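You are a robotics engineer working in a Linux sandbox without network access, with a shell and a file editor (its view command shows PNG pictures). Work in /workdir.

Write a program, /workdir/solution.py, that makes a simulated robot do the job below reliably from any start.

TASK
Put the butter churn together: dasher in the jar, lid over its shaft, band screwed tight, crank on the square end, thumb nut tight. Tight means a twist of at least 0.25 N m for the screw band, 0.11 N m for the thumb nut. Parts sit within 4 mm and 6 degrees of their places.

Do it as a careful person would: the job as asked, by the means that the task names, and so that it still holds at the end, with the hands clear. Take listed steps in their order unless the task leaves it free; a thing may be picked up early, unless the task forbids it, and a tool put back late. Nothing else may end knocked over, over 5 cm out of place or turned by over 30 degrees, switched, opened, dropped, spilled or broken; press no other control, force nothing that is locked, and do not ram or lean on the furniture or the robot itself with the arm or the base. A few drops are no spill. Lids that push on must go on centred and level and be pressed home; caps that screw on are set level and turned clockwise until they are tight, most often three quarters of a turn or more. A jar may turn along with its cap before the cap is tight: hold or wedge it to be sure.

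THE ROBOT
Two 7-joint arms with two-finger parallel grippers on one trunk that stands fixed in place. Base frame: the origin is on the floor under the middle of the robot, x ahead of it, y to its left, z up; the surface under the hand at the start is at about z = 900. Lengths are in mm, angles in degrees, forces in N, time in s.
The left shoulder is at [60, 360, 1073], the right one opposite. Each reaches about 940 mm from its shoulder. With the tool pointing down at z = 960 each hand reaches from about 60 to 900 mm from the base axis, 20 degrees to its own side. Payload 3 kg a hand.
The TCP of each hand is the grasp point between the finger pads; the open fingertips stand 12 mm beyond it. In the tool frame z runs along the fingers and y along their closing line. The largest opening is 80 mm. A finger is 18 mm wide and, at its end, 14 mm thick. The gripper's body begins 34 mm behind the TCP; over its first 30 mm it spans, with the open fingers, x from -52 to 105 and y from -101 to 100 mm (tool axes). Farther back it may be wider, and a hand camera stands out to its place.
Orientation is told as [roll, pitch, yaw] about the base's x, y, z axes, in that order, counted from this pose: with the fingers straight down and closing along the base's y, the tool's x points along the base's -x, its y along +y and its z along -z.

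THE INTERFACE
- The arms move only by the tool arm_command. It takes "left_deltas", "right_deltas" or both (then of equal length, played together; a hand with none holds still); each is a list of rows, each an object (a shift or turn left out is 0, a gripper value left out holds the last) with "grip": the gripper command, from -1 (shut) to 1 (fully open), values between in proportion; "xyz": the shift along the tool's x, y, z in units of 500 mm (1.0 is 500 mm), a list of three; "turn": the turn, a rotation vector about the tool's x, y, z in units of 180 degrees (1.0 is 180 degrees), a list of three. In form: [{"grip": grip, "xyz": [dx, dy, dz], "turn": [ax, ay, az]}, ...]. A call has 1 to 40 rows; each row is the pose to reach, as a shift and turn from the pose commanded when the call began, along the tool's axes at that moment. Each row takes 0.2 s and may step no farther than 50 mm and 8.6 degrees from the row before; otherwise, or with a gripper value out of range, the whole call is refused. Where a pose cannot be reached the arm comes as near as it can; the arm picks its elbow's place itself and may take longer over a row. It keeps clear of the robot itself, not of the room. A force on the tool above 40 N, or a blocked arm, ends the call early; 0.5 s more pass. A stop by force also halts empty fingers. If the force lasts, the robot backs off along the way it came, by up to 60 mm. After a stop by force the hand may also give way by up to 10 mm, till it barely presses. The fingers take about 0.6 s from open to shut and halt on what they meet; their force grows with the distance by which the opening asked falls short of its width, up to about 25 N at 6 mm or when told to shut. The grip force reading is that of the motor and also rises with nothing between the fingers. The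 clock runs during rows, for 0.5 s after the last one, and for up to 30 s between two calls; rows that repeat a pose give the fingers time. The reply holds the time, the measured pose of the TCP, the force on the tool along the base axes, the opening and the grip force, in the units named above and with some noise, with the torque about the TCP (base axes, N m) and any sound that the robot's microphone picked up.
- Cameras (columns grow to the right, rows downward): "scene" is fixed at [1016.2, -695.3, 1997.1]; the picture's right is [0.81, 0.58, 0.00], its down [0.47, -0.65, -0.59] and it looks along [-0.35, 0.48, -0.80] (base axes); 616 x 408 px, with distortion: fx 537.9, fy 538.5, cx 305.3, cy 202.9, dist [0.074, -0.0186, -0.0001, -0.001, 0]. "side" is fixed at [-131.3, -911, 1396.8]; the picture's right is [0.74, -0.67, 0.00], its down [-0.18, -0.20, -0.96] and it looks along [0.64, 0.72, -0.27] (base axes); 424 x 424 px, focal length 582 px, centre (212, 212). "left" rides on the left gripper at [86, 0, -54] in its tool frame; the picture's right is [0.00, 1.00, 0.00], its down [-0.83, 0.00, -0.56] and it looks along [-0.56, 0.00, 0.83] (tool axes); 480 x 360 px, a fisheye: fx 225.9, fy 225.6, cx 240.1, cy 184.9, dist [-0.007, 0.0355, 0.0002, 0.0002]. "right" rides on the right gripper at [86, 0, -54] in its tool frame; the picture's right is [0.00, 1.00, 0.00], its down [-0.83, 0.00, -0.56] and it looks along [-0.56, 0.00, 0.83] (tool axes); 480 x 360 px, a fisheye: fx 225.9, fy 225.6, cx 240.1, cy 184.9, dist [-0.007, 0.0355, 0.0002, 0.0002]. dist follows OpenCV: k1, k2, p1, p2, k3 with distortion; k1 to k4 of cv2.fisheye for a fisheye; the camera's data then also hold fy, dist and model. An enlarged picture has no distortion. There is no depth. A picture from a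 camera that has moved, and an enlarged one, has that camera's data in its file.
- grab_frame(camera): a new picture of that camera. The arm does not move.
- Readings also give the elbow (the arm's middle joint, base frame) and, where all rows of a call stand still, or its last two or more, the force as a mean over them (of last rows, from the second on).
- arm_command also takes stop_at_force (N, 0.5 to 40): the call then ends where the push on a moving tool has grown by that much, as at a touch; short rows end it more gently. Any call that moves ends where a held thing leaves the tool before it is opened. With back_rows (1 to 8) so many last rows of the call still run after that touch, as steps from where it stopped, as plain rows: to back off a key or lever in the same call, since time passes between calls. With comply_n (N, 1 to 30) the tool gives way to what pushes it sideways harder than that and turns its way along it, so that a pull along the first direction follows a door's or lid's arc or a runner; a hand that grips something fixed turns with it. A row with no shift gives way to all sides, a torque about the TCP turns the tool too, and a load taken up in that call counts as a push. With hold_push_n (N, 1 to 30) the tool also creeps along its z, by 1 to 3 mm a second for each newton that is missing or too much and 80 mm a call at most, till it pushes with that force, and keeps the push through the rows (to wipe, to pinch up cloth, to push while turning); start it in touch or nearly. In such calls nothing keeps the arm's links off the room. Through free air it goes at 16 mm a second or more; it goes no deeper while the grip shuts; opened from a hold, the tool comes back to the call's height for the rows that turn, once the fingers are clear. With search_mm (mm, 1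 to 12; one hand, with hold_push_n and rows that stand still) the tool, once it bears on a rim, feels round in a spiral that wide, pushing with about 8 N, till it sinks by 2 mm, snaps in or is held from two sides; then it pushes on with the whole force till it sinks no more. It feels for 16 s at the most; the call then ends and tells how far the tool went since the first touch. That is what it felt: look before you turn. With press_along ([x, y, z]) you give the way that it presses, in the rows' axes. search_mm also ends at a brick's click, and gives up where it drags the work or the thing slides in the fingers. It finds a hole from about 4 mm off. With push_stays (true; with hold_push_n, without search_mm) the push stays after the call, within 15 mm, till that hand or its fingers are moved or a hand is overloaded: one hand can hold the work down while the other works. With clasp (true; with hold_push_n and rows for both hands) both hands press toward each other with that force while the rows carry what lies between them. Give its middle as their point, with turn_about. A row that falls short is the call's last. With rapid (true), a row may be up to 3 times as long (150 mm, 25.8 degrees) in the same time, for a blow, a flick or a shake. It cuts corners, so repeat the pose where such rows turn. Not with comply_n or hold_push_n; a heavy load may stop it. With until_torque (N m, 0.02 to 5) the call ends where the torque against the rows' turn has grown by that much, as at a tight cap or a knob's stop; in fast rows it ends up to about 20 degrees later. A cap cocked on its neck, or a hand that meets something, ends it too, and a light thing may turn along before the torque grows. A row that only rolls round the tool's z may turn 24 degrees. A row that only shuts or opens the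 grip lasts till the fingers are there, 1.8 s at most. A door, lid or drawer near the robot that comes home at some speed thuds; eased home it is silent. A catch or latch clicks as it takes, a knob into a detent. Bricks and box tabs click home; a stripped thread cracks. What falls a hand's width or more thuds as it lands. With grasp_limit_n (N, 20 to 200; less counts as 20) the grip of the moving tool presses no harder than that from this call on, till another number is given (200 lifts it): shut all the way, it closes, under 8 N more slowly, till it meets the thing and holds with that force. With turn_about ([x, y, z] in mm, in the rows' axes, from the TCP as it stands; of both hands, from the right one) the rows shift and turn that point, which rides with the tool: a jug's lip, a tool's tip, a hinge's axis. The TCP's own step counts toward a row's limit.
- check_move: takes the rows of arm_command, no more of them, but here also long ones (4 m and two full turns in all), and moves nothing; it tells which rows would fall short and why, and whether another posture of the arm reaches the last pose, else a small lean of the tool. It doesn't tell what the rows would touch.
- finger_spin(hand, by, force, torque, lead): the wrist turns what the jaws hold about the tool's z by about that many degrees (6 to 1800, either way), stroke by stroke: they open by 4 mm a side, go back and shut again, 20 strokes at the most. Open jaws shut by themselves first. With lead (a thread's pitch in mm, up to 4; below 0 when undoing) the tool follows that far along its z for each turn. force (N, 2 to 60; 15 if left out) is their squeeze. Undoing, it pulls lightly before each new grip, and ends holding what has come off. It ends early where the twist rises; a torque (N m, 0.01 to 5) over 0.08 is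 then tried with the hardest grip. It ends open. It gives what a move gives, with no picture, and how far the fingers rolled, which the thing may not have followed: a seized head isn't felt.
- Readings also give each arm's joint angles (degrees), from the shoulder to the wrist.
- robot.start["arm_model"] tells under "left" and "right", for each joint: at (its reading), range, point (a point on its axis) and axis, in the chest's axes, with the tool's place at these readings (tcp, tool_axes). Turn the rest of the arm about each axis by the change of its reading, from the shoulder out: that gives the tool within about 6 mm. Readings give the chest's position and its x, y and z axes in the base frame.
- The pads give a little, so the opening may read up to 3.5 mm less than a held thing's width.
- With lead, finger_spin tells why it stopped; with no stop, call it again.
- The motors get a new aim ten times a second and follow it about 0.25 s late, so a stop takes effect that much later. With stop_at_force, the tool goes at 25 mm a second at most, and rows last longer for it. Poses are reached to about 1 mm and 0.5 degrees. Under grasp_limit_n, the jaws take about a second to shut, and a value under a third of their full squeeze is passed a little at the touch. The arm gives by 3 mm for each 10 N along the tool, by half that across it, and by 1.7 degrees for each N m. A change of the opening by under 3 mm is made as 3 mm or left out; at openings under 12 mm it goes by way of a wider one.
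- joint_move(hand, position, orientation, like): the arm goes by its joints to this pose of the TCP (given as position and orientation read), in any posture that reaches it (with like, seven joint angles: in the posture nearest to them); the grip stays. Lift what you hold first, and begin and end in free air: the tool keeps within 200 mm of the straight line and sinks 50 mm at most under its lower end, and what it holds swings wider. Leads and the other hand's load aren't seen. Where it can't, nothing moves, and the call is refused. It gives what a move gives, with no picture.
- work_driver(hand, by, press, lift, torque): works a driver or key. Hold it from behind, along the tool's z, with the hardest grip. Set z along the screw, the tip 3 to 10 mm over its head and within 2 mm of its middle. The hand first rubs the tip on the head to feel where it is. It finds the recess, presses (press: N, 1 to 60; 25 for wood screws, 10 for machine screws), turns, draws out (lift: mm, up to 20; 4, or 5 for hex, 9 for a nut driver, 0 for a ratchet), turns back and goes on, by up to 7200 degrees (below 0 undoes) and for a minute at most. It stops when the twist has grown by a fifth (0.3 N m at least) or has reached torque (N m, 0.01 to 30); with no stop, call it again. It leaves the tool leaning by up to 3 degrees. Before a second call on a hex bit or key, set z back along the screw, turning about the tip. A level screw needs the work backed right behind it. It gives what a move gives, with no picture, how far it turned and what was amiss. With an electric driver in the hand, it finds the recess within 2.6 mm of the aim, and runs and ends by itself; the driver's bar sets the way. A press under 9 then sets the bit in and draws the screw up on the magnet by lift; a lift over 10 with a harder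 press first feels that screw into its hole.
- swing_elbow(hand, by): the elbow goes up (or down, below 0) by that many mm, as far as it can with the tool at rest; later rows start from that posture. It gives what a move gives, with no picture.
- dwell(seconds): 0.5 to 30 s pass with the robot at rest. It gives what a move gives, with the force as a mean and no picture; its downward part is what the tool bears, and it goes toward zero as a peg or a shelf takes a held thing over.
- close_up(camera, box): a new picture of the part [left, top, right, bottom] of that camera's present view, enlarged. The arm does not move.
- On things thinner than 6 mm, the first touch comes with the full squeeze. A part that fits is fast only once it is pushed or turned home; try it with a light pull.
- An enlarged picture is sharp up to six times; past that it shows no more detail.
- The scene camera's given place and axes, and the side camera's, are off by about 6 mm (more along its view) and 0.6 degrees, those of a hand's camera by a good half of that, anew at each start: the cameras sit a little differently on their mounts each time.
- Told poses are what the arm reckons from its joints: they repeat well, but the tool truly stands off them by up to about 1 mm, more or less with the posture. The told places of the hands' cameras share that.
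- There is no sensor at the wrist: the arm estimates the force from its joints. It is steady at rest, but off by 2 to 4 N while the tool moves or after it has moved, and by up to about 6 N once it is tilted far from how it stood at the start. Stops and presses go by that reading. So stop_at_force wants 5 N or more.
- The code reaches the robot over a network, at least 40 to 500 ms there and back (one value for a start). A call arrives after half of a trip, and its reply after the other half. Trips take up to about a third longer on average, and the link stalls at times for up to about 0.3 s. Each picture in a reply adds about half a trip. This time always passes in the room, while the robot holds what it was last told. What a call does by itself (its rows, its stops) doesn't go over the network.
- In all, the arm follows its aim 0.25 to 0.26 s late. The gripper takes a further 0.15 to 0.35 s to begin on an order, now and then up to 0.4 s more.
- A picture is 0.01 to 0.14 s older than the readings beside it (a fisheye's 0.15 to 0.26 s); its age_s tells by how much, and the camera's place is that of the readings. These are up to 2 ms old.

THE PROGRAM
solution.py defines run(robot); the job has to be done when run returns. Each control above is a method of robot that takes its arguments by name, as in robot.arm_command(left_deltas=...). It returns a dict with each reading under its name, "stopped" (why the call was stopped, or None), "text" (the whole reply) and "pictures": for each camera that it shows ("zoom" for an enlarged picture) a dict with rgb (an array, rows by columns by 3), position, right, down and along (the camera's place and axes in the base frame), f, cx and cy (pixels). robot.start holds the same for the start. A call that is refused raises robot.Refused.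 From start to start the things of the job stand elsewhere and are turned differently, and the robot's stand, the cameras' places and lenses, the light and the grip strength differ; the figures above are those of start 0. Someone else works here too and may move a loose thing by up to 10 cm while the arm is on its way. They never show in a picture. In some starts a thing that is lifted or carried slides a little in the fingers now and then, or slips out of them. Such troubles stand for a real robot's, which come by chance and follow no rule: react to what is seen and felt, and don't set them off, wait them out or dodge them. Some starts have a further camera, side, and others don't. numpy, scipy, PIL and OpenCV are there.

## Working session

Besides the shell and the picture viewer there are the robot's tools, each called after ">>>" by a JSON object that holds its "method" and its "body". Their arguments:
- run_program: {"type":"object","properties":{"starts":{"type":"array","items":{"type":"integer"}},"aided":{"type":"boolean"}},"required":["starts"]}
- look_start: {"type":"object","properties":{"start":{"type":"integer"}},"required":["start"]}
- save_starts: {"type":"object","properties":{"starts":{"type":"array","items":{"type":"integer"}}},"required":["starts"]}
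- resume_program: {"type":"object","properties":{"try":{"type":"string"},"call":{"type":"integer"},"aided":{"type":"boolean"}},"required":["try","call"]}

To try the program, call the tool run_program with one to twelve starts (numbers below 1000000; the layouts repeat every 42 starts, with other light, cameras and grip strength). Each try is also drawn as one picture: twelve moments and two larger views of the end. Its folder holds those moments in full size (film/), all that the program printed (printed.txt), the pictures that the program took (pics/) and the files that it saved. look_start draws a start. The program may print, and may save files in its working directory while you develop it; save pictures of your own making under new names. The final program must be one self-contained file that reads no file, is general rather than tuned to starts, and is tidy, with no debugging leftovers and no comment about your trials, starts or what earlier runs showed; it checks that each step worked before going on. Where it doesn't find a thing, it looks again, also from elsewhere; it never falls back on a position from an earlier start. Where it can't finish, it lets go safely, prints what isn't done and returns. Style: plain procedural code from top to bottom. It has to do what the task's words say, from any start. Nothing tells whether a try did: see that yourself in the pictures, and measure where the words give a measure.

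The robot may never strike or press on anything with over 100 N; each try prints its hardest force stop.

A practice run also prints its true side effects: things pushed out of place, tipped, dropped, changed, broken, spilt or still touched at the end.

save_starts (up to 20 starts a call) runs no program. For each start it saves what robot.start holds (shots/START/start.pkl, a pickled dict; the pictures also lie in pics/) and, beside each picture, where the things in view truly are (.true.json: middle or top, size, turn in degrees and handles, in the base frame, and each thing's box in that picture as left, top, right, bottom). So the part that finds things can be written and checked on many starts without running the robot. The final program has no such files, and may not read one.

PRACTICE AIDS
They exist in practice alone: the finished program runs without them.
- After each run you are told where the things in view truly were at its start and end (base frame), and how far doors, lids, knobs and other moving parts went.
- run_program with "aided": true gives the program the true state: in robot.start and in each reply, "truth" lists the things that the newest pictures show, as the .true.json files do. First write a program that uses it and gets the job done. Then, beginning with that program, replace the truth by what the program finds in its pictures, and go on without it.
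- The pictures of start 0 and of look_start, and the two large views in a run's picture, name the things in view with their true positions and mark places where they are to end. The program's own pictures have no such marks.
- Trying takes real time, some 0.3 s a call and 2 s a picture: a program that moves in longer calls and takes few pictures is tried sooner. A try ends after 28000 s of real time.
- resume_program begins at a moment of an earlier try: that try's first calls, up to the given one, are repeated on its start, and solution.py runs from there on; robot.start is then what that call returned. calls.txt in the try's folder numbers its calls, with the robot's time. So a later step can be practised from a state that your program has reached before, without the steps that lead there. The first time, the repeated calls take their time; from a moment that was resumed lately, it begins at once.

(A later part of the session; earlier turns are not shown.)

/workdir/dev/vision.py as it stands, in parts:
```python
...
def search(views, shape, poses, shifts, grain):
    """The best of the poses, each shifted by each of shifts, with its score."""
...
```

```bash
cd /workdir/dev; cat > lg.sh <<'E'
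#!/bin/bash
# usage: lg.sh run_start [from-pattern] [width]
sed -n "/${2:-.}/,\$p" /workdir/runs/$1/log.txt | grep -v "grip band\|grip nut\|TRUTH" | cut -d' ' -f2- | sed 's/True//; s/ t0.0//g; s/  */ /g; s/\[ /[/g' | awk '/ stroke /{printf "%s%s", (j?"\n":""), $0; j=1; next} {if(j&&/ open /){printf " o%s d%s",$4,$5} else {if(j&&/follow/){$1="";$2="";$3="";$4="";print " |" $0} else print (j?"\n":"") $0; j=0}}' | sed 's/  */ /g' | cut -c1-${3:-190}
E
for s in 0 10; do echo == $s; grep "grip nut" ../runs/043_start$s/log.txt | tail -1; ./lg.sh 043_start$s "CHECKPOINT crank" 210 | sed 's/\[[-0-9. ]*\] o/o/'; done
```

```text
== 0
921 c453 v122 grip nut 20.00 25.00
c199 v73 CHECKPOINT crank
c199 v73 PLAN nut right 2 [770. -102. 916. 130. -0.] [669. -15. 1115. 135. -0.] [30. 21.]
c201 v74 see nut (770.1 -102.2 900.8 y0.0) 0.71
c203 v75 see nut (770.0 -102.2 900.8 y0.0) 0.08
c203 v75 SETBACK the nut is not where it was
c238 v91 survey nut 673,-105 0.56 jar 670,-14 0.48
c238 v91 PLAN nut right 10 [673. -106. 917. 100. 30.] [670. -15. 1117. 100. 30.] [23. 41.]
c240 v92 see nut (672.7 -104.5 900.8 y5.0) 0.83
c242 v93 see nut (672.7 -104.3 900.5 y5.0) 0.76
c244 v94 see nut (672.7 -104.1 900.4 y5.0) 0.74
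c248 v95 held nut [-0. 0. 0. 0. -0.3 -0. ] [-2.2 0. 0.6 -0. -2.7 0. ] [0.42 0.54]
c251 v97 see dasher (669.6 -13.9 907.9 y5.0) 0.62
c253 v98 held nut [0.1 0. -0. -0. -0.1 0. ] [-5.2 0. 0.9 -0. 3.2 -0. ] [0.55 0.43]
c254 v99 see dasher (669.7 -14.0 907.1 y5.0) 0.64
c255 v99 lower 5.20 [-1.4 -2.7 -2.5] 20.00
c256 v99 lower 0.40 [0. -0.5 0.6] 20.00
c261 v101 seated nut (670.5 -13.5 1099.4 y5.1 t0.1) 0.74 over -0.3
c262 v101 CHECKPOINT nut
c262 v101 PLAN turn nut right 0 210.00 160 110 75 15
c265 v102 follow nut (670.1 -13.9 1099.3 y5.1) 0.82 (671.8 -13.6 1081.3 y4.4) 0.70
c267 v103 follow nut (670.3 -13.6 1099.6 y5.1) 0.89 (671.6 -13.6 1081.1 y5.4) 0.70
c270 v103 stroke 160 [-0.23 0.02 -1.58 -160. ] [-2.6 -1.2 11.2] 0.05 rel 73 crank 0 o0.07 d-0.02 | (669.5 -13.3 1099.3 y5.1) 0.84 (670.3 -13.7 1080.7 y5.3) 0.67
c276 v104 stroke 160 [0.72 0.31 -0.87 -159.9 ] [-1.4 -1.3 9. ] 0.05 rel 274 crank -1 o0.07 d-0.02 | (669.7 -13.0 1099.0 y5.1) 0.85 (670.8 -13.2 1080.8 y4.1) 0.68
c282 v105 stroke 160 [0.56 -0.18 0.51 -160.3 ] [-2.1 -0.4 8.5] 0.02 rel 118 crank 0 o0.06 d-0.04 | (670.5 -13.0 1098.4 y5.1) 0.87 (672.6 -12.0 1081.4 y4.3) 0.69
c288 v106 stroke 160 [-0.06 -0.2 -0.18 -159.8 ] [-1.8 -2.3 8.6] 0.07 rel 317 crank 0 o0.10 d-0.03 | (670.1 -13.0 1098.2 y5.1) 0.89 (672.7 -12.1 1081.9 y4.0) 0.72
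c294 v107 stroke 160 [0.3 -0.76 -0.47 -160.3 ] [-1.8 -0.5 9.9] 0.08 rel 161 crank 1 o0.10 d-0.02 | (669.8 -13.6 1097.9 y5.1) 0.88 (671.3 -13.5 1081.5 y-150.6) 0.70
c300 v108 stroke 99 [-0.23 -0.52 -1.72 -99.6 ] [-0.7 0.8 7. ] 0.03 rel 62 crank 0 o0.06 d-0.03 | (669.9 -13.6 1097.5 y5.1) 0.86 (672.6 -12.3 1082.0 y4.5) 0.71
c306 v109 stroke 160 [0.28 0.01 -0.83 -160. ] [-1.7 1.1 8.7] 0.03 rel 260 crank 0 o-0.03 d0.06 | (670.3 -13.9 1097.2 y5.1) 0.89 (672.4 -13.1 1081.8 y4.2) 0.65
c312 v110 stroke 160 [-0.07 0.22 -0.93 -160.1 ] [0.7 0.9 8.7] 0.09 rel 101 crank -1 o0.07 d0.02 | (670.2 -13.7 1096.9 y5.1) 0.91 (671.7 -13.4 1081.4 y4.0) 0.67
c318 v111 stroke 160 [0.17 0.67 -0.81 -159.4 ] [-1.4 -0.3 7.7] 0.01 rel 302 crank -3 o0.02 d-0.01 | (670.1 -13.4 1096.4 y5.1) 0.91 (671.3 -13.3 1081.1 y3.0) 0.63
c324 v112 stroke 160 [0.09 0.36 -0.61 -159.8 ] [-1.6 -2. 9.7] 0.12 rel 143 crank -3 o0.13 d-0.01 | (670.2 -13.1 1095.9 y5.1) 0.86 (672.4 -12.2 1081.5 y1.7) 0.65
c330 v113 stroke 160 [0.51 -0.09 0.02 -159.9 ] [-2.3 -1.2 10.5] -0.05 rel 347 crank -5 o-0.04 d-0.01 | (670.0 -13.2 1095.7 y5.1) 0.86 (672.3 -12.0 1081.5 y-3.4) 0.77
c336 v114 stroke 160 [0.05 -0.23 -0.48 -159.9 ] [-1.1 0.4 11.5] 0.06 rel 189 crank -6 o0.09 d-0.03 | (670.2 -13.3 1095.4 y5.1) 0.84 (672.0 -12.3 1081.8 y-4.9) 0.71
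c342 v115 stroke 160 [0.12 0.69 -0.2 -160.3 ] [0. 0. 8.3] -0.04 rel 32 crank -4 o-0.02 d-0.02 | (670.2 -13.5 1094.9 y5.1) 0.91 (672.0 -12.5 1082.0 y0.5) 0.76
c348 v116 stroke 160 [0.3 0.43 -0.52 -159.8 ] [0.1 -1.4 8.4] 0.06 rel 232 crank -4 o0.02 d0.04 | (670.3 -13.2 1094.7 y5.1) 0.89 (670.7 -12.8 1081.2 y-4.7) 0.80
c354 v117 stroke 160 [0.43 1.16 -0.33 -159.5 ] [-0.7 1.4 10.3] 0.10 rel 216 crank -142 o0.09 d0.01 | (670.2 -12.3 1094.6 y5.1) 0.87 (670.9 -12.3 1080.9 y-159.3) 0.77
c360 v118 stroke 91 [0.12 0.72 -0.36 -90.6 ] [-0.6 -0.5 9. ] 0.02 rel 215 crank 132 o0.04 d-0.02 | (671.1 -11.1 1094.5 y5.1) 0.88 (671.3 -11.4 1080.8 y-148.7) 0.79
c366 v119 stroke 101 [-0.25 0.44 -0.04 -101.3 ] [-2.3 -2.6 9.3] 0.14 rel 214 crank 51 o0.11 d0.03 | (670.0 -8.9 1094.5 y5.1) 0.88 (669.3 -9.4 1080.0 y52.1) 0.89
c372 v120 stroke 160 [-0.22 0.16 -0.22 -159.9 ] [-2.3 0.6 8. ] -0.05 rel 214 crank -96 o-0.05 d0.00 | (669.6 -9.2 1094.5 y5.1) 0.88 (669.2 -9.4 1079.8 y-97.1) 0.90
c378 v121 stroke 153 [0.41 0.72 -0.15 -152.5 ] [0.1 -0.5 9.4] -0.05 rel 213 crank 114 o-0.07 d0.02 | (670.1 -8.9 1094.5 y5.1) 0.90 (670.0 -9.1 1080.6 y113.3) 0.86
c388 v122 stroke 30 [0.48 -0.19 -0.14 -29.98] [-0.8 -2.2 -1.4] 0.03 rel 189 crank 110 o-0.05 d0.08
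c394 v122 stroke 30 [-0.02 -0.59 -0.44 -29.88] [-1.3 -1. -0.4] 0.14 rel 160 crank 110 o0.03 d0.11
c400 v122 stroke 30 [-0.52 -0.19 0.46 -29.68] [-3. -2.3 0.6] 0.11 rel 146 crank 110 o-0.01 d0.12
c406 v122 stroke 30 [0.18 -0.29 0.26 -29.88] [-1.5 -1.1 -0.3] 0.07 rel 135 crank 111 o0.05 d0.02
c412 v122 stroke 30 [0.48 0.01 -0.74 -30.18] [-0.9 0.7 0.1] 0.11 rel 135 crank 111 o0.11 d0.00
c418 v122 stroke 30 [0.18 0.01 0.26 -29.88] [-0.4 -1.3 -3. ] 0.18 rel 132 crank 110 o0.11 d0.07
c424 v122 stroke 30 [-0.22 0.51 -0.04 -29.78] [-2. 0.6 -0.9] 0.19 rel 103 crank 109 o0.03 d0.16
c430 v122 stroke 30 [-0.72 0.11 -0.14 -29.88] [-3.3 -1.1 0.2] 0.18 rel 102 crank 109 o0.03 d0.15
c436 v122 stroke 30 [-0.32 0.11 0.06 -30.18] [-0.5 -1.2 -0.3] 0.07 rel 101 crank 110 o-0.01 d0.08
c442 v122 stroke 30 [-0.22 -0.29 0.06 -29.98] [1. 0. -1.1] 0.03 rel 99 crank 111 o0.03 d0.00
c448 v122 stroke 30 [0.08 -0.09 0.66 -30.18] [-1.1 -0.3 2.9] 0.05 rel 97 crank 113 o0.06 d-0.01
c454 v122 stroke 30 [0.58 0.21 0.16 -30.18] [-0.5 -0.5 0. ] 0.08 rel 93 crank 116 o0.12 d-0.04
c459 v122 CHECKPOINT nut_tight
== 10
783 c404 v114 grip nut 19.90 28.00
c214 v87 CHECKPOINT crank
c214 v87 PLAN nut right 2 [678. -33. 917. 120. 15.] [593. 59. 1117. 156. 15.] [30. 28.]
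c216 v88 see nut (678.2 -32.1 900.5 y0.0) 0.71
c218 v89 see nut (678.2 -31.9 900.2 y-0.0) 0.78
c220 v90 see nut (678.1 -32.0 900.2 y-0.0) 0.73
c224 v91 held nut [0.1 -0. 0. -0. 0. 0. ] [0.1 -0. 0.4 0. -1.9 -0. ] [0.46 0.52]
c227 v93 see dasher (592.2 59.0 907.7 y-3.8) 0.84
c229 v94 held nut [-0. 0. 0. -0. 0. -0.] [-3.9 -0. 1.8 0. 3.4 0. ] [0.54 0.41]
c230 v95 see dasher (592.2 59.0 907.7 y-3.8) 0.76
c231 v95 lower -0.70 [-2.8 -2.2 5.6] 20.10
c236 v97 seated nut (591.9 59.5 1099.0 y36.3 t0.2) 0.69 over -1.2
c237 v97 CHECKPOINT nut
c237 v97 PLAN turn nut left 0 -50.00 160 -110 75 15
c240 v98 follow nut (591.8 59.1 1099.0 y36.3) 0.88 (589.7 61.8 1081.7 y90.4) 0.71
c242 v99 follow nut (591.9 59.1 1099.1 y36.3) 0.86 (590.7 61.1 1081.6 y94.3) 0.70
c245 v99 stroke 160 [0.27 0.35 -0.32 -159.5 ] [-1.4 0.2 7.7] 0.12 rel 175 crank 87 o0.13 d-0.01 | (591.7 60.0 1098.8 y36.3) 0.85 (589.9 62.6 1081.8 y92.8) 0.70
c251 v100 stroke 160 [-0.25 -0.75 -0.64 -159.9 ] [-0.7 1.6 10. ] -0.10 rel 15 crank 87 o-0.05 d-0.05 | (591.4 59.7 1098.7 y36.3) 0.88 (589.7 62.1 1081.9 y92.8) 0.74
c257 v101 stroke 160 [0. -0.54 -0.3 -159.4 ] [0. -0.7 8.7] 0.10 rel 221 crank 86 o0.12 d-0.02 | (591.5 59.6 1098.4 y36.3) 0.87 (589.6 62.2 1082.1 y92.3) 0.69
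c263 v102 stroke 160 [0.35 -0.19 -0.99 -159.7 ] [-1.5 0.4 9.7] 0.06 rel 62 crank 86 o0.02 d0.04 | (591.6 59.6 1098.0 y36.3) 0.88 (589.4 62.5 1082.2 y91.4) 0.71
c269 v103 stroke 160 [-0.2 -0.23 -0.52 -159.9 ] [1. -2.8 8.2] 0.08 rel 266 crank 87 o0.07 d0.01 | (591.7 59.8 1097.7 y36.3) 0.90 (591.2 62.6 1082.4 y92.1) 0.67
c275 v104 stroke 160 [0.16 -0.86 -0.6 -159.9 ] [0. 1.5 10. ] -0.03 rel 106 crank 87 o0.02 d-0.05 | (591.6 59.4 1097.3 y36.3) 0.92 (591.0 61.4 1082.3 y91.7) 0.72
c281 v105 stroke 160 [0.6 -0.85 -0.55 -159.8 ] [-0.6 0.9 7.9] 0.17 rel 309 crank 88 o0.18 d-0.01 | (591.4 59.2 1097.0 y36.3) 0.89 (590.6 62.3 1082.6 y92.6) 0.65
c287 v106 stroke 160 [0.17 -0.27 -0.83 -160. ] [-1.6 1.8 10.7] 0.17 rel 150 crank 87 o0.09 d0.08 | (591.9 59.2 1096.7 y36.3) 0.92 (591.2 62.3 1082.5 y92.5) 0.70
c293 v107 stroke 160 [-0.12 0.37 -0.69 -159.8 ] [-1.1 -0.1 10.2] 0.04 rel 354 crank 89 o0.09 d-0.05 | (591.9 59.5 1096.2 y36.3) 0.90 (591.2 61.1 1082.2 y96.7) 0.66
c299 v108 stroke 160 [-0.08 -0.19 -0.8 -159.7 ] [1.3 -2. 7.9] 0.14 rel 195 crank 88 o0.19 d-0.05 | (592.0 59.4 1095.9 y36.3) 0.87 (591.3 62.3 1082.3 y92.1) 0.69
c305 v109 stroke 160 [-0.03 -0.04 -0.39 -159.9 ] [-2. 1.6 10.2] 0.05 rel 38 crank 89 o0.08 d-0.03 | (592.1 59.8 1095.6 y36.3) 0.87 (590.0 62.1 1082.3 y90.9) 0.77
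c311 v110 stroke 160 [-0.75 0.22 -0.8 -160.1 ] [-0.3 0. 6.4] 0.08 rel 239 crank 88 o0.05 d0.03 | (591.5 60.1 1095.1 y36.3) 0.86 (590.4 61.4 1081.8 y89.7) 0.79
c317 v111 stroke 160 [0.66 -0.19 -0.84 -159.9 ] [-1.7 -0.7 10.7] -0.01 rel 84 crank 89 o0.04 d-0.05 | (592.1 59.7 1094.8 y36.3) 0.85 (591.2 60.6 1081.3 y89.9) 0.87
c323 v112 stroke 160 [0.6 -0.55 -0.78 -159.6 ] [-1.7 -1.3 10.7] 0.23 rel 327 crank 47 o0.08 d0.15 | (592.7 59.4 1094.3 y36.3) 0.87 (591.8 60.3 1081.1 y46.5) 0.95
c329 v113 stroke 156 [0.43 -0.5 -0.15 -156.1 ] [-0.2 -1.7 11.5] 0.19 rel 324 crank -103 o0.11 d0.08 | (593.2 58.5 1094.3 y36.3) 0.91 (593.1 59.2 1080.8 y-103.4) 0.95
c339 v114 stroke 30 [-0.34 0.07 0.04 -29.67] [1.3 -1.5 0.4] 0.14 rel 299 crank -108 o0.05 d0.09
c345 v114 stroke 30 [0.06 -0.03 0.14 -29.67] [0.3 -1.9 -0.6] 0.17 rel 282 crank -108 o0.07 d0.10
c351 v114 stroke 30 [0.16 0.17 -0.36 -29.77] [0.4 0.2 0.5] 0.15 rel 269 crank -106 o0.16 d-0.01
c357 v114 stroke 30 [0.56 -0.43 -0.76 -29.67] [3.1 -1.2 -0.3] 0.21 rel 241 crank -109 o0.04 d0.17
c363 v114 stroke 30 [0.36 -0.03 -0.26 -30.17] [0. -1.1 0.2] 0.06 rel 229 crank -102 o0.09 d-0.03
c369 v114 stroke 30 [-0.04 -0.23 0.34 -30.07] [1.9 -0.1 1.9] 0.17 rel 225 crank -107 o0.07 d0.10
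c375 v114 stroke 30 [0.46 -0.43 0.24 -29.67] [1.8 -1. -0.4] 0.15 rel 224 crank -108 o0.12 d0.03
c381 v114 stroke 30 [0.26 0.07 0.24 -30.07] [2.9 -0.7 1.4] 0.17 rel 221 crank -108 o0.07 d0.10
c387 v114 stroke 30 [0.06 0.07 0.04 -29.67] [3.3 -1.2 1.3] 0.25 rel 194 crank -109 o0.09 d0.16
c393 v114 stroke 30 [0.46 -0.13 -0.06 -29.57] [1.8 -2.1 0. ] 0.22 rel 192 crank -108 o0.06 d0.16
c399 v114 stroke 30 [-0.14 0.57 0.14 -29.97] [-0.5 -0.5 -0.4] 0.11 rel 187 crank -103 o0.13 d-0.02
c405 v114 stroke 30 [0.26 -0.03 0.24 -30.17] [-0.7 -0.2 2.9] 0.16 rel 185 crank -102 o0.21 d-0.05
c411 v114 CHECKPOINT nut_tight
```

```bash
cd /workdir/dev && for s in 1 3 6 11; do echo == $s; grep "grip nut" ../runs/043_start$s/log.txt | tail -1; ./lg.sh 043_start$s "CHECKPOINT nut$" 210 | sed 's/\[[-0-9. ]*\] o/o/; s/\[[^]]*\] \[[^]]*\]//' | awk '{if($0 ~ /\|/){n=split($0,a,"|"); split(a[2],b," "); print a[1] "| z" b[3], b[5], b[9], b[10]} else print}' | cut -d' ' -f2- | sed 's/stroke //' | paste - - ; done
```

```text
== 1
1021 c514 v144 grip nut 20.00 22.80
v124 CHECKPOINT nut	v124 PLAN turn nut right 0 220.00 160 110 75 15
v125 follow nut (689.3 -40.2 1099.0 y79.1) 0.87 (690.8 -39.3 1080.9 y-19.3) 0.63	v126 follow nut (689.4 -39.6 1099.3 y79.1) 0.87 (689.6 -40.1 1081.0 y-14.9) 0.59
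v126 160  -0.11 rel 134 crank -26 o-0.16 d0.05 | z1099.4 0.85 y-130.1) 0.77	v127 120  -0.17 rel 14 crank -26 o-0.17 d0.00 | z1099.2 0.89 y-130.6) 0.77
v128 119  0.01 rel 255 crank -27 o0.02 d-0.01 | z1099.2 0.88 y-130.7) 0.78	v129 119  0.00 rel 149 crank -27 o-0.07 d0.07 | z1098.9 0.86 y-86.8) 0.73
v130 160  -0.04 rel 348 crank -28 o-0.09 d0.05 | z1098.5 0.87 y-131.6) 0.80	v131 118  0.02 rel 241 crank -28 o-0.01 d0.03 | z1098.2 0.86 y-91.6) 0.71
v132 158  -0.14 rel 80 crank -29 o-0.02 d-0.12 | z1098.1 0.86 y-21.8) 0.72	v133 160  -0.07 rel 293 crank -31 o-0.05 d-0.02 | z1097.8 0.88 y-26.7) 0.73
v134 160  0.19 rel 129 crank -36 o0.18 d0.01 | z1097.3 0.88 y-130.8) 0.82	v135 119  0.06 rel 24 crank -37 o0.05 d0.01 | z1097.1 0.86 y-130.2) 0.78
v136 120  -0.16 rel 264 crank -37 o-0.07 d-0.09 | z1096.8 0.87 y-129.9) 0.80	v137 120  0.05 rel 160 crank -38 o0.09 d-0.04 | z1096.5 0.86 y-130.3) 0.84
v138 120  0.14 rel 29 crank -39 o0.16 d-0.02 | z1096.1 0.87 y-80.3) 0.78	v139 160  -0.02 rel 228 crank -40 o-0.02 d0.00 | z1095.9 0.88 y-130.2) 0.86
v140 120  -0.08 rel 119 crank -41 o-0.10 d0.02 | z1095.6 0.86 y-130.0) 0.87	v141 120  -0.11 rel 359 crank -42 o-0.04 d-0.07 | z1095.2 0.83 y-40.1) 0.89
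v142 160  -0.18 rel 284 crank -111 o-0.23 d0.05 | z1094.9 0.86 y-111.1) 0.88	v143 139  -0.08 rel 282 crank 114 o-0.09 d0.01 | z1094.8 0.85 y114.0) 0.89
v144 30  0.01 rel 255 crank 111 o-0.09 d0.10	v144 30  -0.04 rel 235 crank 111 o-0.07 d0.03
v144 30  0.05 rel 206 crank 111 o-0.09 d0.14	v144 30  -0.03 rel 192 crank 110 o-0.06 d0.03
v144 30  -0.22 rel 186 crank 115 o-0.23 d0.01	v144 30  -0.10 rel 185 crank 115 o-0.10 d0.00
v144 30  -0.12 rel 185 crank 116 o-0.08 d-0.04	v144 30  -0.10 rel 185 crank 116 o-0.05 d-0.05
v144 30  -0.07 rel 184 crank 117 o-0.10 d0.03	v144 30  -0.15 rel 184 crank 117 o-0.08 d-0.07
v144 30  -0.20 rel 184 crank 117 o-0.15 d-0.05	v144 30  -0.07 rel 183 crank 117 o-0.01 d-0.06
v144 CHECKPOINT nut_tight	
== 3
910 c477 v151 grip nut 20.10 23.80
v140 CHECKPOINT nut	v140 PLAN turn nut left 0 -40.00 160 -110 75 15
v141 follow nut (509.5 205.3 1099.1 y1.2) 0.87 (510.1 206.0 1080.6 y86.0) 0.73	v142 follow nut (509.7 205.3 1099.2 y1.2) 0.85 (509.9 205.9 1080.6 y87.0) 0.74
v142 160  0.08 rel 199 crank 74 o0.06 d0.02 | z1099.2 0.81 y80.7) 0.77	v143 160  0.23 rel 41 crank 72 o0.27 d-0.04 | z1099.0 0.85 y79.8) 0.77
v144 160  0.13 rel 244 crank 73 o0.14 d-0.01 | z1098.4 0.87 y80.6) 0.79	v145 160  0.18 rel 84 crank 73 o0.21 d-0.03 | z1098.2 0.85 y80.4) 0.76
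v146 160  0.04 rel 289 crank 73 o-0.03 d0.07 | z1097.9 0.88 y80.3) 0.78	v147 160  0.10 rel 129 crank 72 o0.13 d-0.03 | z1097.6 0.85 y79.7) 0.79
v148 160  0.02 rel 337 crank 71 o0.05 d-0.03 | z1097.2 0.82 y79.3) 0.74	v149 160  0.07 rel 177 crank 71 o0.09 d-0.02 | z1097.0 0.84 y78.3) 0.79
v150 160  0.07 rel 19 crank 73 o0.08 d-0.01 | z1096.5 0.88 y-100.9) 0.81	v151 30  0.17 rel 17 crank 45 o0.16 d0.01
v151 30  0.11 rel 17 crank 16 o0.11 d0.00	v151 30  0.18 rel 13 crank -11 o0.20 d-0.02
v151 30  0.23 rel 10 crank -38 o0.24 d-0.01	v151 30  -0.01 rel 5 crank -62 o-0.02 d0.01
v151 30  0.26 rel 336 crank -63 o0.25 d0.01	v151 30  -0.04 rel 306 crank -63 o-0.06 d0.02
v151 30  0.17 rel 285 crank -63 o0.17 d0.00	v151 30  0.12 rel 256 crank -63 o0.12 d0.00
v151 30  0.19 rel 228 crank -64 o0.09 d0.10	v151 30  0.12 rel 197 crank -63 o0.11 d0.01
v151 30  0.06 rel 168 crank -63 o0.06 d0.00	v151 CHECKPOINT nut_tight
== 6
947 c508 v131 grip nut 19.20 33.70
v83 CHECKPOINT nut	v83 PLAN turn nut right 0 130.00 160 110 75 15
v84 follow nut (673.4 -43.5 1097.8 y18.2) 0.70 (674.2 -44.1 1079.4 y-37.0) 0.70	v85 follow nut (673.6 -43.8 1098.0 y18.2) 0.73 (674.7 -44.4 1079.1 y-36.9) 0.70
v85 160  -0.21 rel 156 crank -30 o-0.21 d0.00 | z1098.0 0.77 y-33.2) 0.69	v86 160  0.02 rel 356 crank -30 o-0.03 d0.05 | z1097.7 0.75 y90.9) 0.77
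v87 160  0.01 rel 201 crank -29 o-0.03 d0.04 | z1097.5 0.77 y90.5) 0.74	v88 160  0.01 rel 41 crank -29 o-0.03 d0.04 | z1097.2 0.79 y90.9) 0.79
v89 160  -0.08 rel 246 crank -28 o-0.12 d0.04 | z1096.8 0.74 y90.3) 0.71	v90 160  -0.19 rel 86 crank -28 o-0.18 d-0.01 | z1096.6 0.77 y89.2) 0.75
v91 160  0.05 rel 288 crank -26 o0.03 d0.02 | z1096.3 0.77 y-27.6) 0.56	v92 160  -0.08 rel 129 crank -27 o-0.12 d0.04 | z1096.0 0.76 y88.3) 0.75
v93 160  0.01 rel 335 crank -27 o-0.05 d0.06 | z1095.5 0.78 y88.0) 0.78	v94 160  -0.15 rel 176 crank -29 o-0.11 d-0.04 | z1095.1 0.81 y-32.5) 0.71
v95 160  -0.03 rel 21 crank -27 o-0.05 d0.02 | z1094.7 0.80 y87.0) 0.75	v96 160  -0.07 rel 222 crank -29 o-0.01 d-0.06 | z1094.4 0.79 y-28.8) 0.74
v97 160  -0.04 rel 66 crank -29 o-0.02 d-0.02 | z1093.9 0.79 y-28.9) 0.74	v98 160  -0.03 rel 304 crank -66 o-0.03 d0.00 | z1093.6 0.78 y-48.5) 0.80
v99 160  0.21 rel 301 crank 143 o0.15 d0.06 | z1093.7 0.76 y76.7) 0.88	v100 160  0.11 rel 300 crank -13 o0.05 d0.06 | z1093.5 0.77 y-13.8) 0.66
v101 160  0.05 rel 299 crank -171 o-0.06 d0.11 | z1093.5 0.78 y-169.2) 0.89	v102 81  0.03 rel 298 crank 110 o0.03 d0.00 | z1093.6 0.77 y66.8) 0.88
v103 160  0.15 rel 269 crank -5 o0.06 d0.09 | z1093.7 0.77 y-5.1) 0.76	v104 160  0.09 rel 269 crank -162 o0.09 d0.00 | z1093.6 0.77 y85.8) 0.86
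v105 160  0.00 rel 268 crank 40 o-0.07 d0.07 | z1093.4 0.79 y40.0) 0.89	v106 160  0.01 rel 269 crank -115 o0.01 d0.00 | z1093.2 0.76 y-115.1) 0.73
v107 SETBACK the nut does not run down	v123 survey jar 679,-42 0.46
v123 PLAN turn nut right 0 130.00 160 110 75 15	v124 follow nut (677.2 -41.9 1093.0 y18.2) 0.78 (678.0 -42.7 1080.3 y-113.1) 0.94
v125 follow nut (676.8 -42.5 1093.2 y18.2) 0.76 (677.8 -42.7 1079.8 y-112.7) 0.85	v125 160  0.00 rel 269 crank 85 o0.06 d-0.06 | z1093.4 0.76 y67.6) 0.83
v126 160  0.06 rel 268 crank -73 o0.02 d0.04 | z1093.3 0.75 y-73.8) 0.71	v127 160  0.14 rel 268 crank 130 o0.08 d0.06 | z1093.5 0.77 y85.2) 0.87
v128 160  0.04 rel 268 crank -18 o0.00 d0.04 | z1093.7 0.76 y-18.3) 0.73	v129 160  0.10 rel 268 crank 176 o0.09 d0.01 | z1093.7 0.78 y176.3) 0.88
v130 66  -0.04 rel 267 crank 111 o-0.06 d0.02 | z1093.7 0.76 y110.4) 0.90	v131 30  0.22 rel 239 crank 106 o0.06 d0.16
v131 30  0.10 rel 225 crank 108 o0.08 d0.02	v131 30  0.16 rel 224 crank 108 o0.12 d0.04
v131 30  0.19 rel 195 crank 106 o0.05 d0.14	v131 30  0.07 rel 186 crank 111 o0.07 d0.00
v131 30  -0.15 rel 186 crank 111 o-0.20 d0.05	v131 30  0.08 rel 179 crank 109 o0.03 d0.05
v131 30  -0.04 rel 180 crank 108 o-0.04 d0.00	v131 30  -0.01 rel 180 crank 108 o-0.02 d0.01
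v131 30  -0.01 rel 179 crank 109 o-0.03 d0.02	v131 30  -0.04 rel 180 crank 109 o-0.03 d-0.01
v131 30  0.01 rel 179 crank 109 o0.02 d-0.01	v131 CHECKPOINT nut_tight
== 11
1636 c748 v214 grip nut 19.20 25.90
v169 CHECKPOINT nut	v169 PLAN turn nut right 0 130.00 160 110 75 15
v170 follow nut (663.9 -12.9 1098.8 y97.6) 0.80 (666.7 -16.7 1081.2 y-67.7) 0.68	v171 follow nut (664.1 -13.3 1098.9 y97.6) 0.77 (665.4 -15.3 1081.3 y-68.4) 0.63
v171 160  -0.04 rel 148 crank -66 o-0.07 d0.03 | z1098.8 0.81 y91.0) 0.72	v172 160  -0.05 rel 349 crank -67 o-0.11 d0.06 | z1098.6 0.81 y90.9) 0.68
v173 160  -0.05 rel 194 crank -65 o-0.09 d0.04 | z1098.2 0.81 y-63.3) 0.67	v174 160  -0.07 rel 35 crank -66 o-0.09 d0.02 | z1097.9 0.83 y69.0) 0.75
v175 160  -0.02 rel 239 crank -66 o-0.06 d0.04 | z1097.6 0.84 y89.9) 0.72	v176 160  -0.01 rel 80 crank -67 o0.06 d-0.07 | z1097.2 0.85 y90.0) 0.76
v177 160  -0.03 rel 282 crank -66 o0.00 d-0.03 | z1097.0 0.82 y88.9) 0.78	v178 160  -0.05 rel 121 crank -66 o-0.07 d0.02 | z1096.5 0.82 y89.9) 0.78
v179 160  -0.07 rel 330 crank -67 o-0.08 d0.01 | z1096.1 0.82 y89.4) 0.78	v180 160  -0.03 rel 171 crank -68 o-0.03 d0.00 | z1096.0 0.82 y89.3) 0.78
v181 160  0.03 rel 13 crank -66 o-0.03 d0.06 | z1095.6 0.84 y87.7) 0.78	v182 160  -0.09 rel 215 crank -67 o-0.07 d-0.02 | z1095.2 0.84 y-67.4) 0.77
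v183 160  -0.08 rel 58 crank -66 o-0.08 d0.00 | z1094.9 0.83 y-66.3) 0.88	v184 160  -0.11 rel 298 crank -104 o-0.05 d-0.06 | z1094.6 0.76 y-102.9) 0.91
v185 147  -0.04 rel 294 crank 116 o-0.05 d0.01 | z1094.3 0.81 y72.5) 0.88	v186 160  -0.04 rel 293 crank -30 o-0.09 d0.05 | z1094.2 0.78 y-29.1) 0.90
v187 160  0.05 rel 291 crank 173 o0.06 d-0.01 | z1094.2 0.82 y174.1) 0.91	v188 64  0.00 rel 291 crank 112 o-0.06 d0.06 | z1094.3 0.81 y89.6) 0.86
v189 160  0.01 rel 290 crank -27 o-0.07 d0.08 | z1094.1 0.81 y-26.7) 0.86	v190 160  -0.08 rel 289 crank -161 o-0.11 d0.03 | z1094.1 0.78 y-160.9) 0.92
v191 89  0.00 rel 288 crank 135 o0.01 d-0.01 | z1094.4 0.80 y90.3) 0.88	v192 160  -0.03 rel 286 crank -23 o-0.09 d0.06 | z1094.3 0.82 y-23.3) 0.86
v193 SETBACK the nut does not run down	v209 survey jar 673,-14 0.47
v209 PLAN turn nut right 0 210.00 160 110 75 15	v210 follow nut (672.6 -13.8 1094.3 y97.6) 0.82 (673.1 -13.1 1080.9 y-23.1) 0.89
v211 follow nut (672.6 -14.1 1094.4 y97.6) 0.85 (672.5 -13.5 1080.6 y-90.2) 0.79	v211 160  0.08 rel 286 crank -168 o-0.08 d0.16 | z1094.4 0.84 y155.0) 0.86
v212 45  0.07 rel 286 crank 151 o0.01 d0.06 | z1094.2 0.88 y150.7) 0.92	v213 41  0.06 rel 286 crank 116 o-0.04 d0.10 | z1094.3 0.88 y115.7) 0.88
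v214 30  0.05 rel 259 crank 112 o-0.02 d0.07	v214 30  0.08 rel 236 crank 112 o-0.03 d0.11
v214 30  -0.02 rel 225 crank 113 o-0.06 d0.04	v214 30  -0.02 rel 224 crank 114 o-0.01 d-0.01
v214 30  0.08 rel 195 crank 112 o-0.04 d0.12	v214 30  0.11 rel 191 crank 112 o-0.02 d0.13
v214 30  -0.12 rel 186 crank 116 o-0.13 d0.01	v214 30  -0.08 rel 179 crank 113 o-0.12 d0.04
v214 30  -0.02 rel 180 crank 113 o-0.04 d0.02	v214 30  0.03 rel 180 crank 113 o0.00 d0.03
v214 30  -0.05 rel 180 crank 114 o-0.08 d0.03	v214 30  -0.01 rel 180 crank 114 o-0.01 d0.00
v214 CHECKPOINT nut_tight	
```

```bash
cd /workdir/dev && for s in 0 1 6 10; do echo == $s; grep -A1 "stroke 30" ../runs/043_start$s/log.txt | grep -v "^--" | paste - - | tail -12 | python3 -c "
import sys,re,numpy as np
for l in sys.stdin:
    m=re.search(r'\] (-?[\d.]+) rel (\d+) crank (-?\d+) \[([^]]*)\].*open (\S+) (\S+)',l); f=np.array(m[4].split(),float); a=np.radians(float(m[3]))
    print('rel',m[2],'mz',m[1],'d',m[6],'helper torque %.2f'%(0.0553*(f[0]*np.sin(a)-f[1]*np.cos(a))),f)
"; done
```

```text
== 0
rel 189 mz 0.03 d 0.08 helper torque 0.10 [1.  2.7 2.9]
rel 160 mz 0.14 d 0.11 helper torque 0.14 [2.1 1.7 3. ]
rel 146 mz 0.11 d 0.12 helper torque 0.20 [3.4 1.3 2.1]
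rel 135 mz 0.07 d 0.02 helper torque 0.11 [1.6 1.4 3.5]
rel 135 mz 0.11 d 0.00 helper torque -0.03 [-0.5 -0.3  2.1]
rel 132 mz 0.18 d 0.07 helper torque 0.03 [0.4 0.7 2.4]
rel 103 mz 0.19 d 0.16 helper torque 0.17 [2.7 1.7 2.6]
rel 102 mz 0.18 d 0.15 helper torque 0.12 [1.8 1.5 1.6]
rel 101 mz 0.07 d 0.08 helper torque 0.15 [2.6 0.7 1.4]
rel 99 mz 0.03 d 0.00 helper torque 0.08 [ 1.7 -0.3  3.4]
rel 97 mz 0.05 d -0.01 helper torque 0.04 [0.7 0.3 2.8]
rel 93 mz 0.08 d -0.04 helper torque 0.08 [1.  1.2 2.9]
== 1
rel 255 mz 0.01 d 0.10 helper torque 0.06 [ 2.4 -3.2 -1.6]
rel 235 mz -0.04 d 0.03 helper torque 0.03 [ 2.  -3.9 -1.6]
rel 206 mz 0.05 d 0.14 helper torque 0.05 [ 2.1 -3.  -3.7]
rel 192 mz -0.03 d 0.03 helper torque 0.02 [ 2.2 -5.  -2.8]
rel 186 mz -0.22 d 0.01 helper torque -0.10 [ 0.3 -5.  -2.3]
rel 185 mz -0.10 d 0.00 helper torque -0.05 [ 1.6 -5.7 -4.8]
rel 185 mz -0.12 d -0.04 helper torque -0.07 [ 1.8 -6.5 -3.6]
rel 185 mz -0.10 d -0.05 helper torque -0.07 [ 1.6 -6.3 -2.9]
rel 184 mz -0.07 d 0.03 helper torque -0.12 [ 1.1 -6.8 -2.3]
rel 184 mz -0.15 d -0.07 helper torque -0.15 [ 0.1 -6.3 -3.3]
rel 184 mz -0.20 d -0.05 helper torque -0.19 [-0.8 -6.1 -3.3]
rel 183 mz -0.07 d -0.06 helper torque -0.20 [-1.7 -4.8 -0.9]
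== 6
rel 239 mz 0.22 d 0.16 helper torque -0.11 [-1.7 -1.1  1.8]
rel 225 mz 0.10 d 0.02 helper torque -0.22 [-3.9 -1.   1.2]
rel 224 mz 0.16 d 0.04 helper torque -0.18 [-3.4  0.   1.3]
rel 195 mz 0.19 d 0.14 helper torque -0.10 [-1.8 -0.4  1.8]
rel 186 mz 0.07 d 0.00 helper torque -0.18 [-3.1 -1.2  0.8]
rel 186 mz -0.15 d 0.05 helper torque -0.18 [-2.9 -1.4  0.5]
rel 179 mz 0.08 d 0.05 helper torque -0.18 [-3.2 -0.5  0.4]
rel 180 mz -0.04 d 0.00 helper torque -0.19 [-3.8  0.3  0.7]
rel 180 mz -0.01 d 0.01 helper torque -0.22 [-4.4  0.6  0.3]
rel 179 mz -0.01 d 0.02 helper torque -0.21 [-4.3  0.8  1. ]
rel 180 mz -0.04 d -0.01 helper torque -0.20 [-3.9  0.2  1.2]
rel 179 mz 0.01 d -0.01 helper torque -0.15 [-2.9  0.3  1.3]
== 10
rel 299 mz 0.14 d 0.09 helper torque 0.14 [-2.4  1.   1. ]
rel 282 mz 0.17 d 0.10 helper torque 0.11 [-1.8  0.8  1.2]
rel 269 mz 0.15 d -0.01 helper torque 0.04 [-0.9 -0.4  1.7]
rel 241 mz 0.21 d 0.17 helper torque 0.14 [-2.7  0.   1.8]
rel 229 mz 0.06 d -0.03 helper torque 0.06 [-0.8  1.4  1. ]
rel 225 mz 0.17 d 0.10 helper torque 0.14 [-2.6  0.2  0.7]
rel 224 mz 0.15 d 0.03 helper torque 0.12 [-2.1  0.4  0. ]
rel 221 mz 0.17 d 0.10 helper torque 0.16 [-2.6  1.5  0.9]
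rel 194 mz 0.25 d 0.16 helper torque 0.24 [-4.3  1.   1.2]
rel 192 mz 0.22 d 0.16 helper torque 0.11 [-1.9  0.3  2.1]
rel 187 mz 0.11 d -0.02 helper torque 0.02 [-0.5 -0.6  2. ]
rel 185 mz 0.16 d -0.05 helper torque -0.05 [ 0.6 -1.2  0.6]
```

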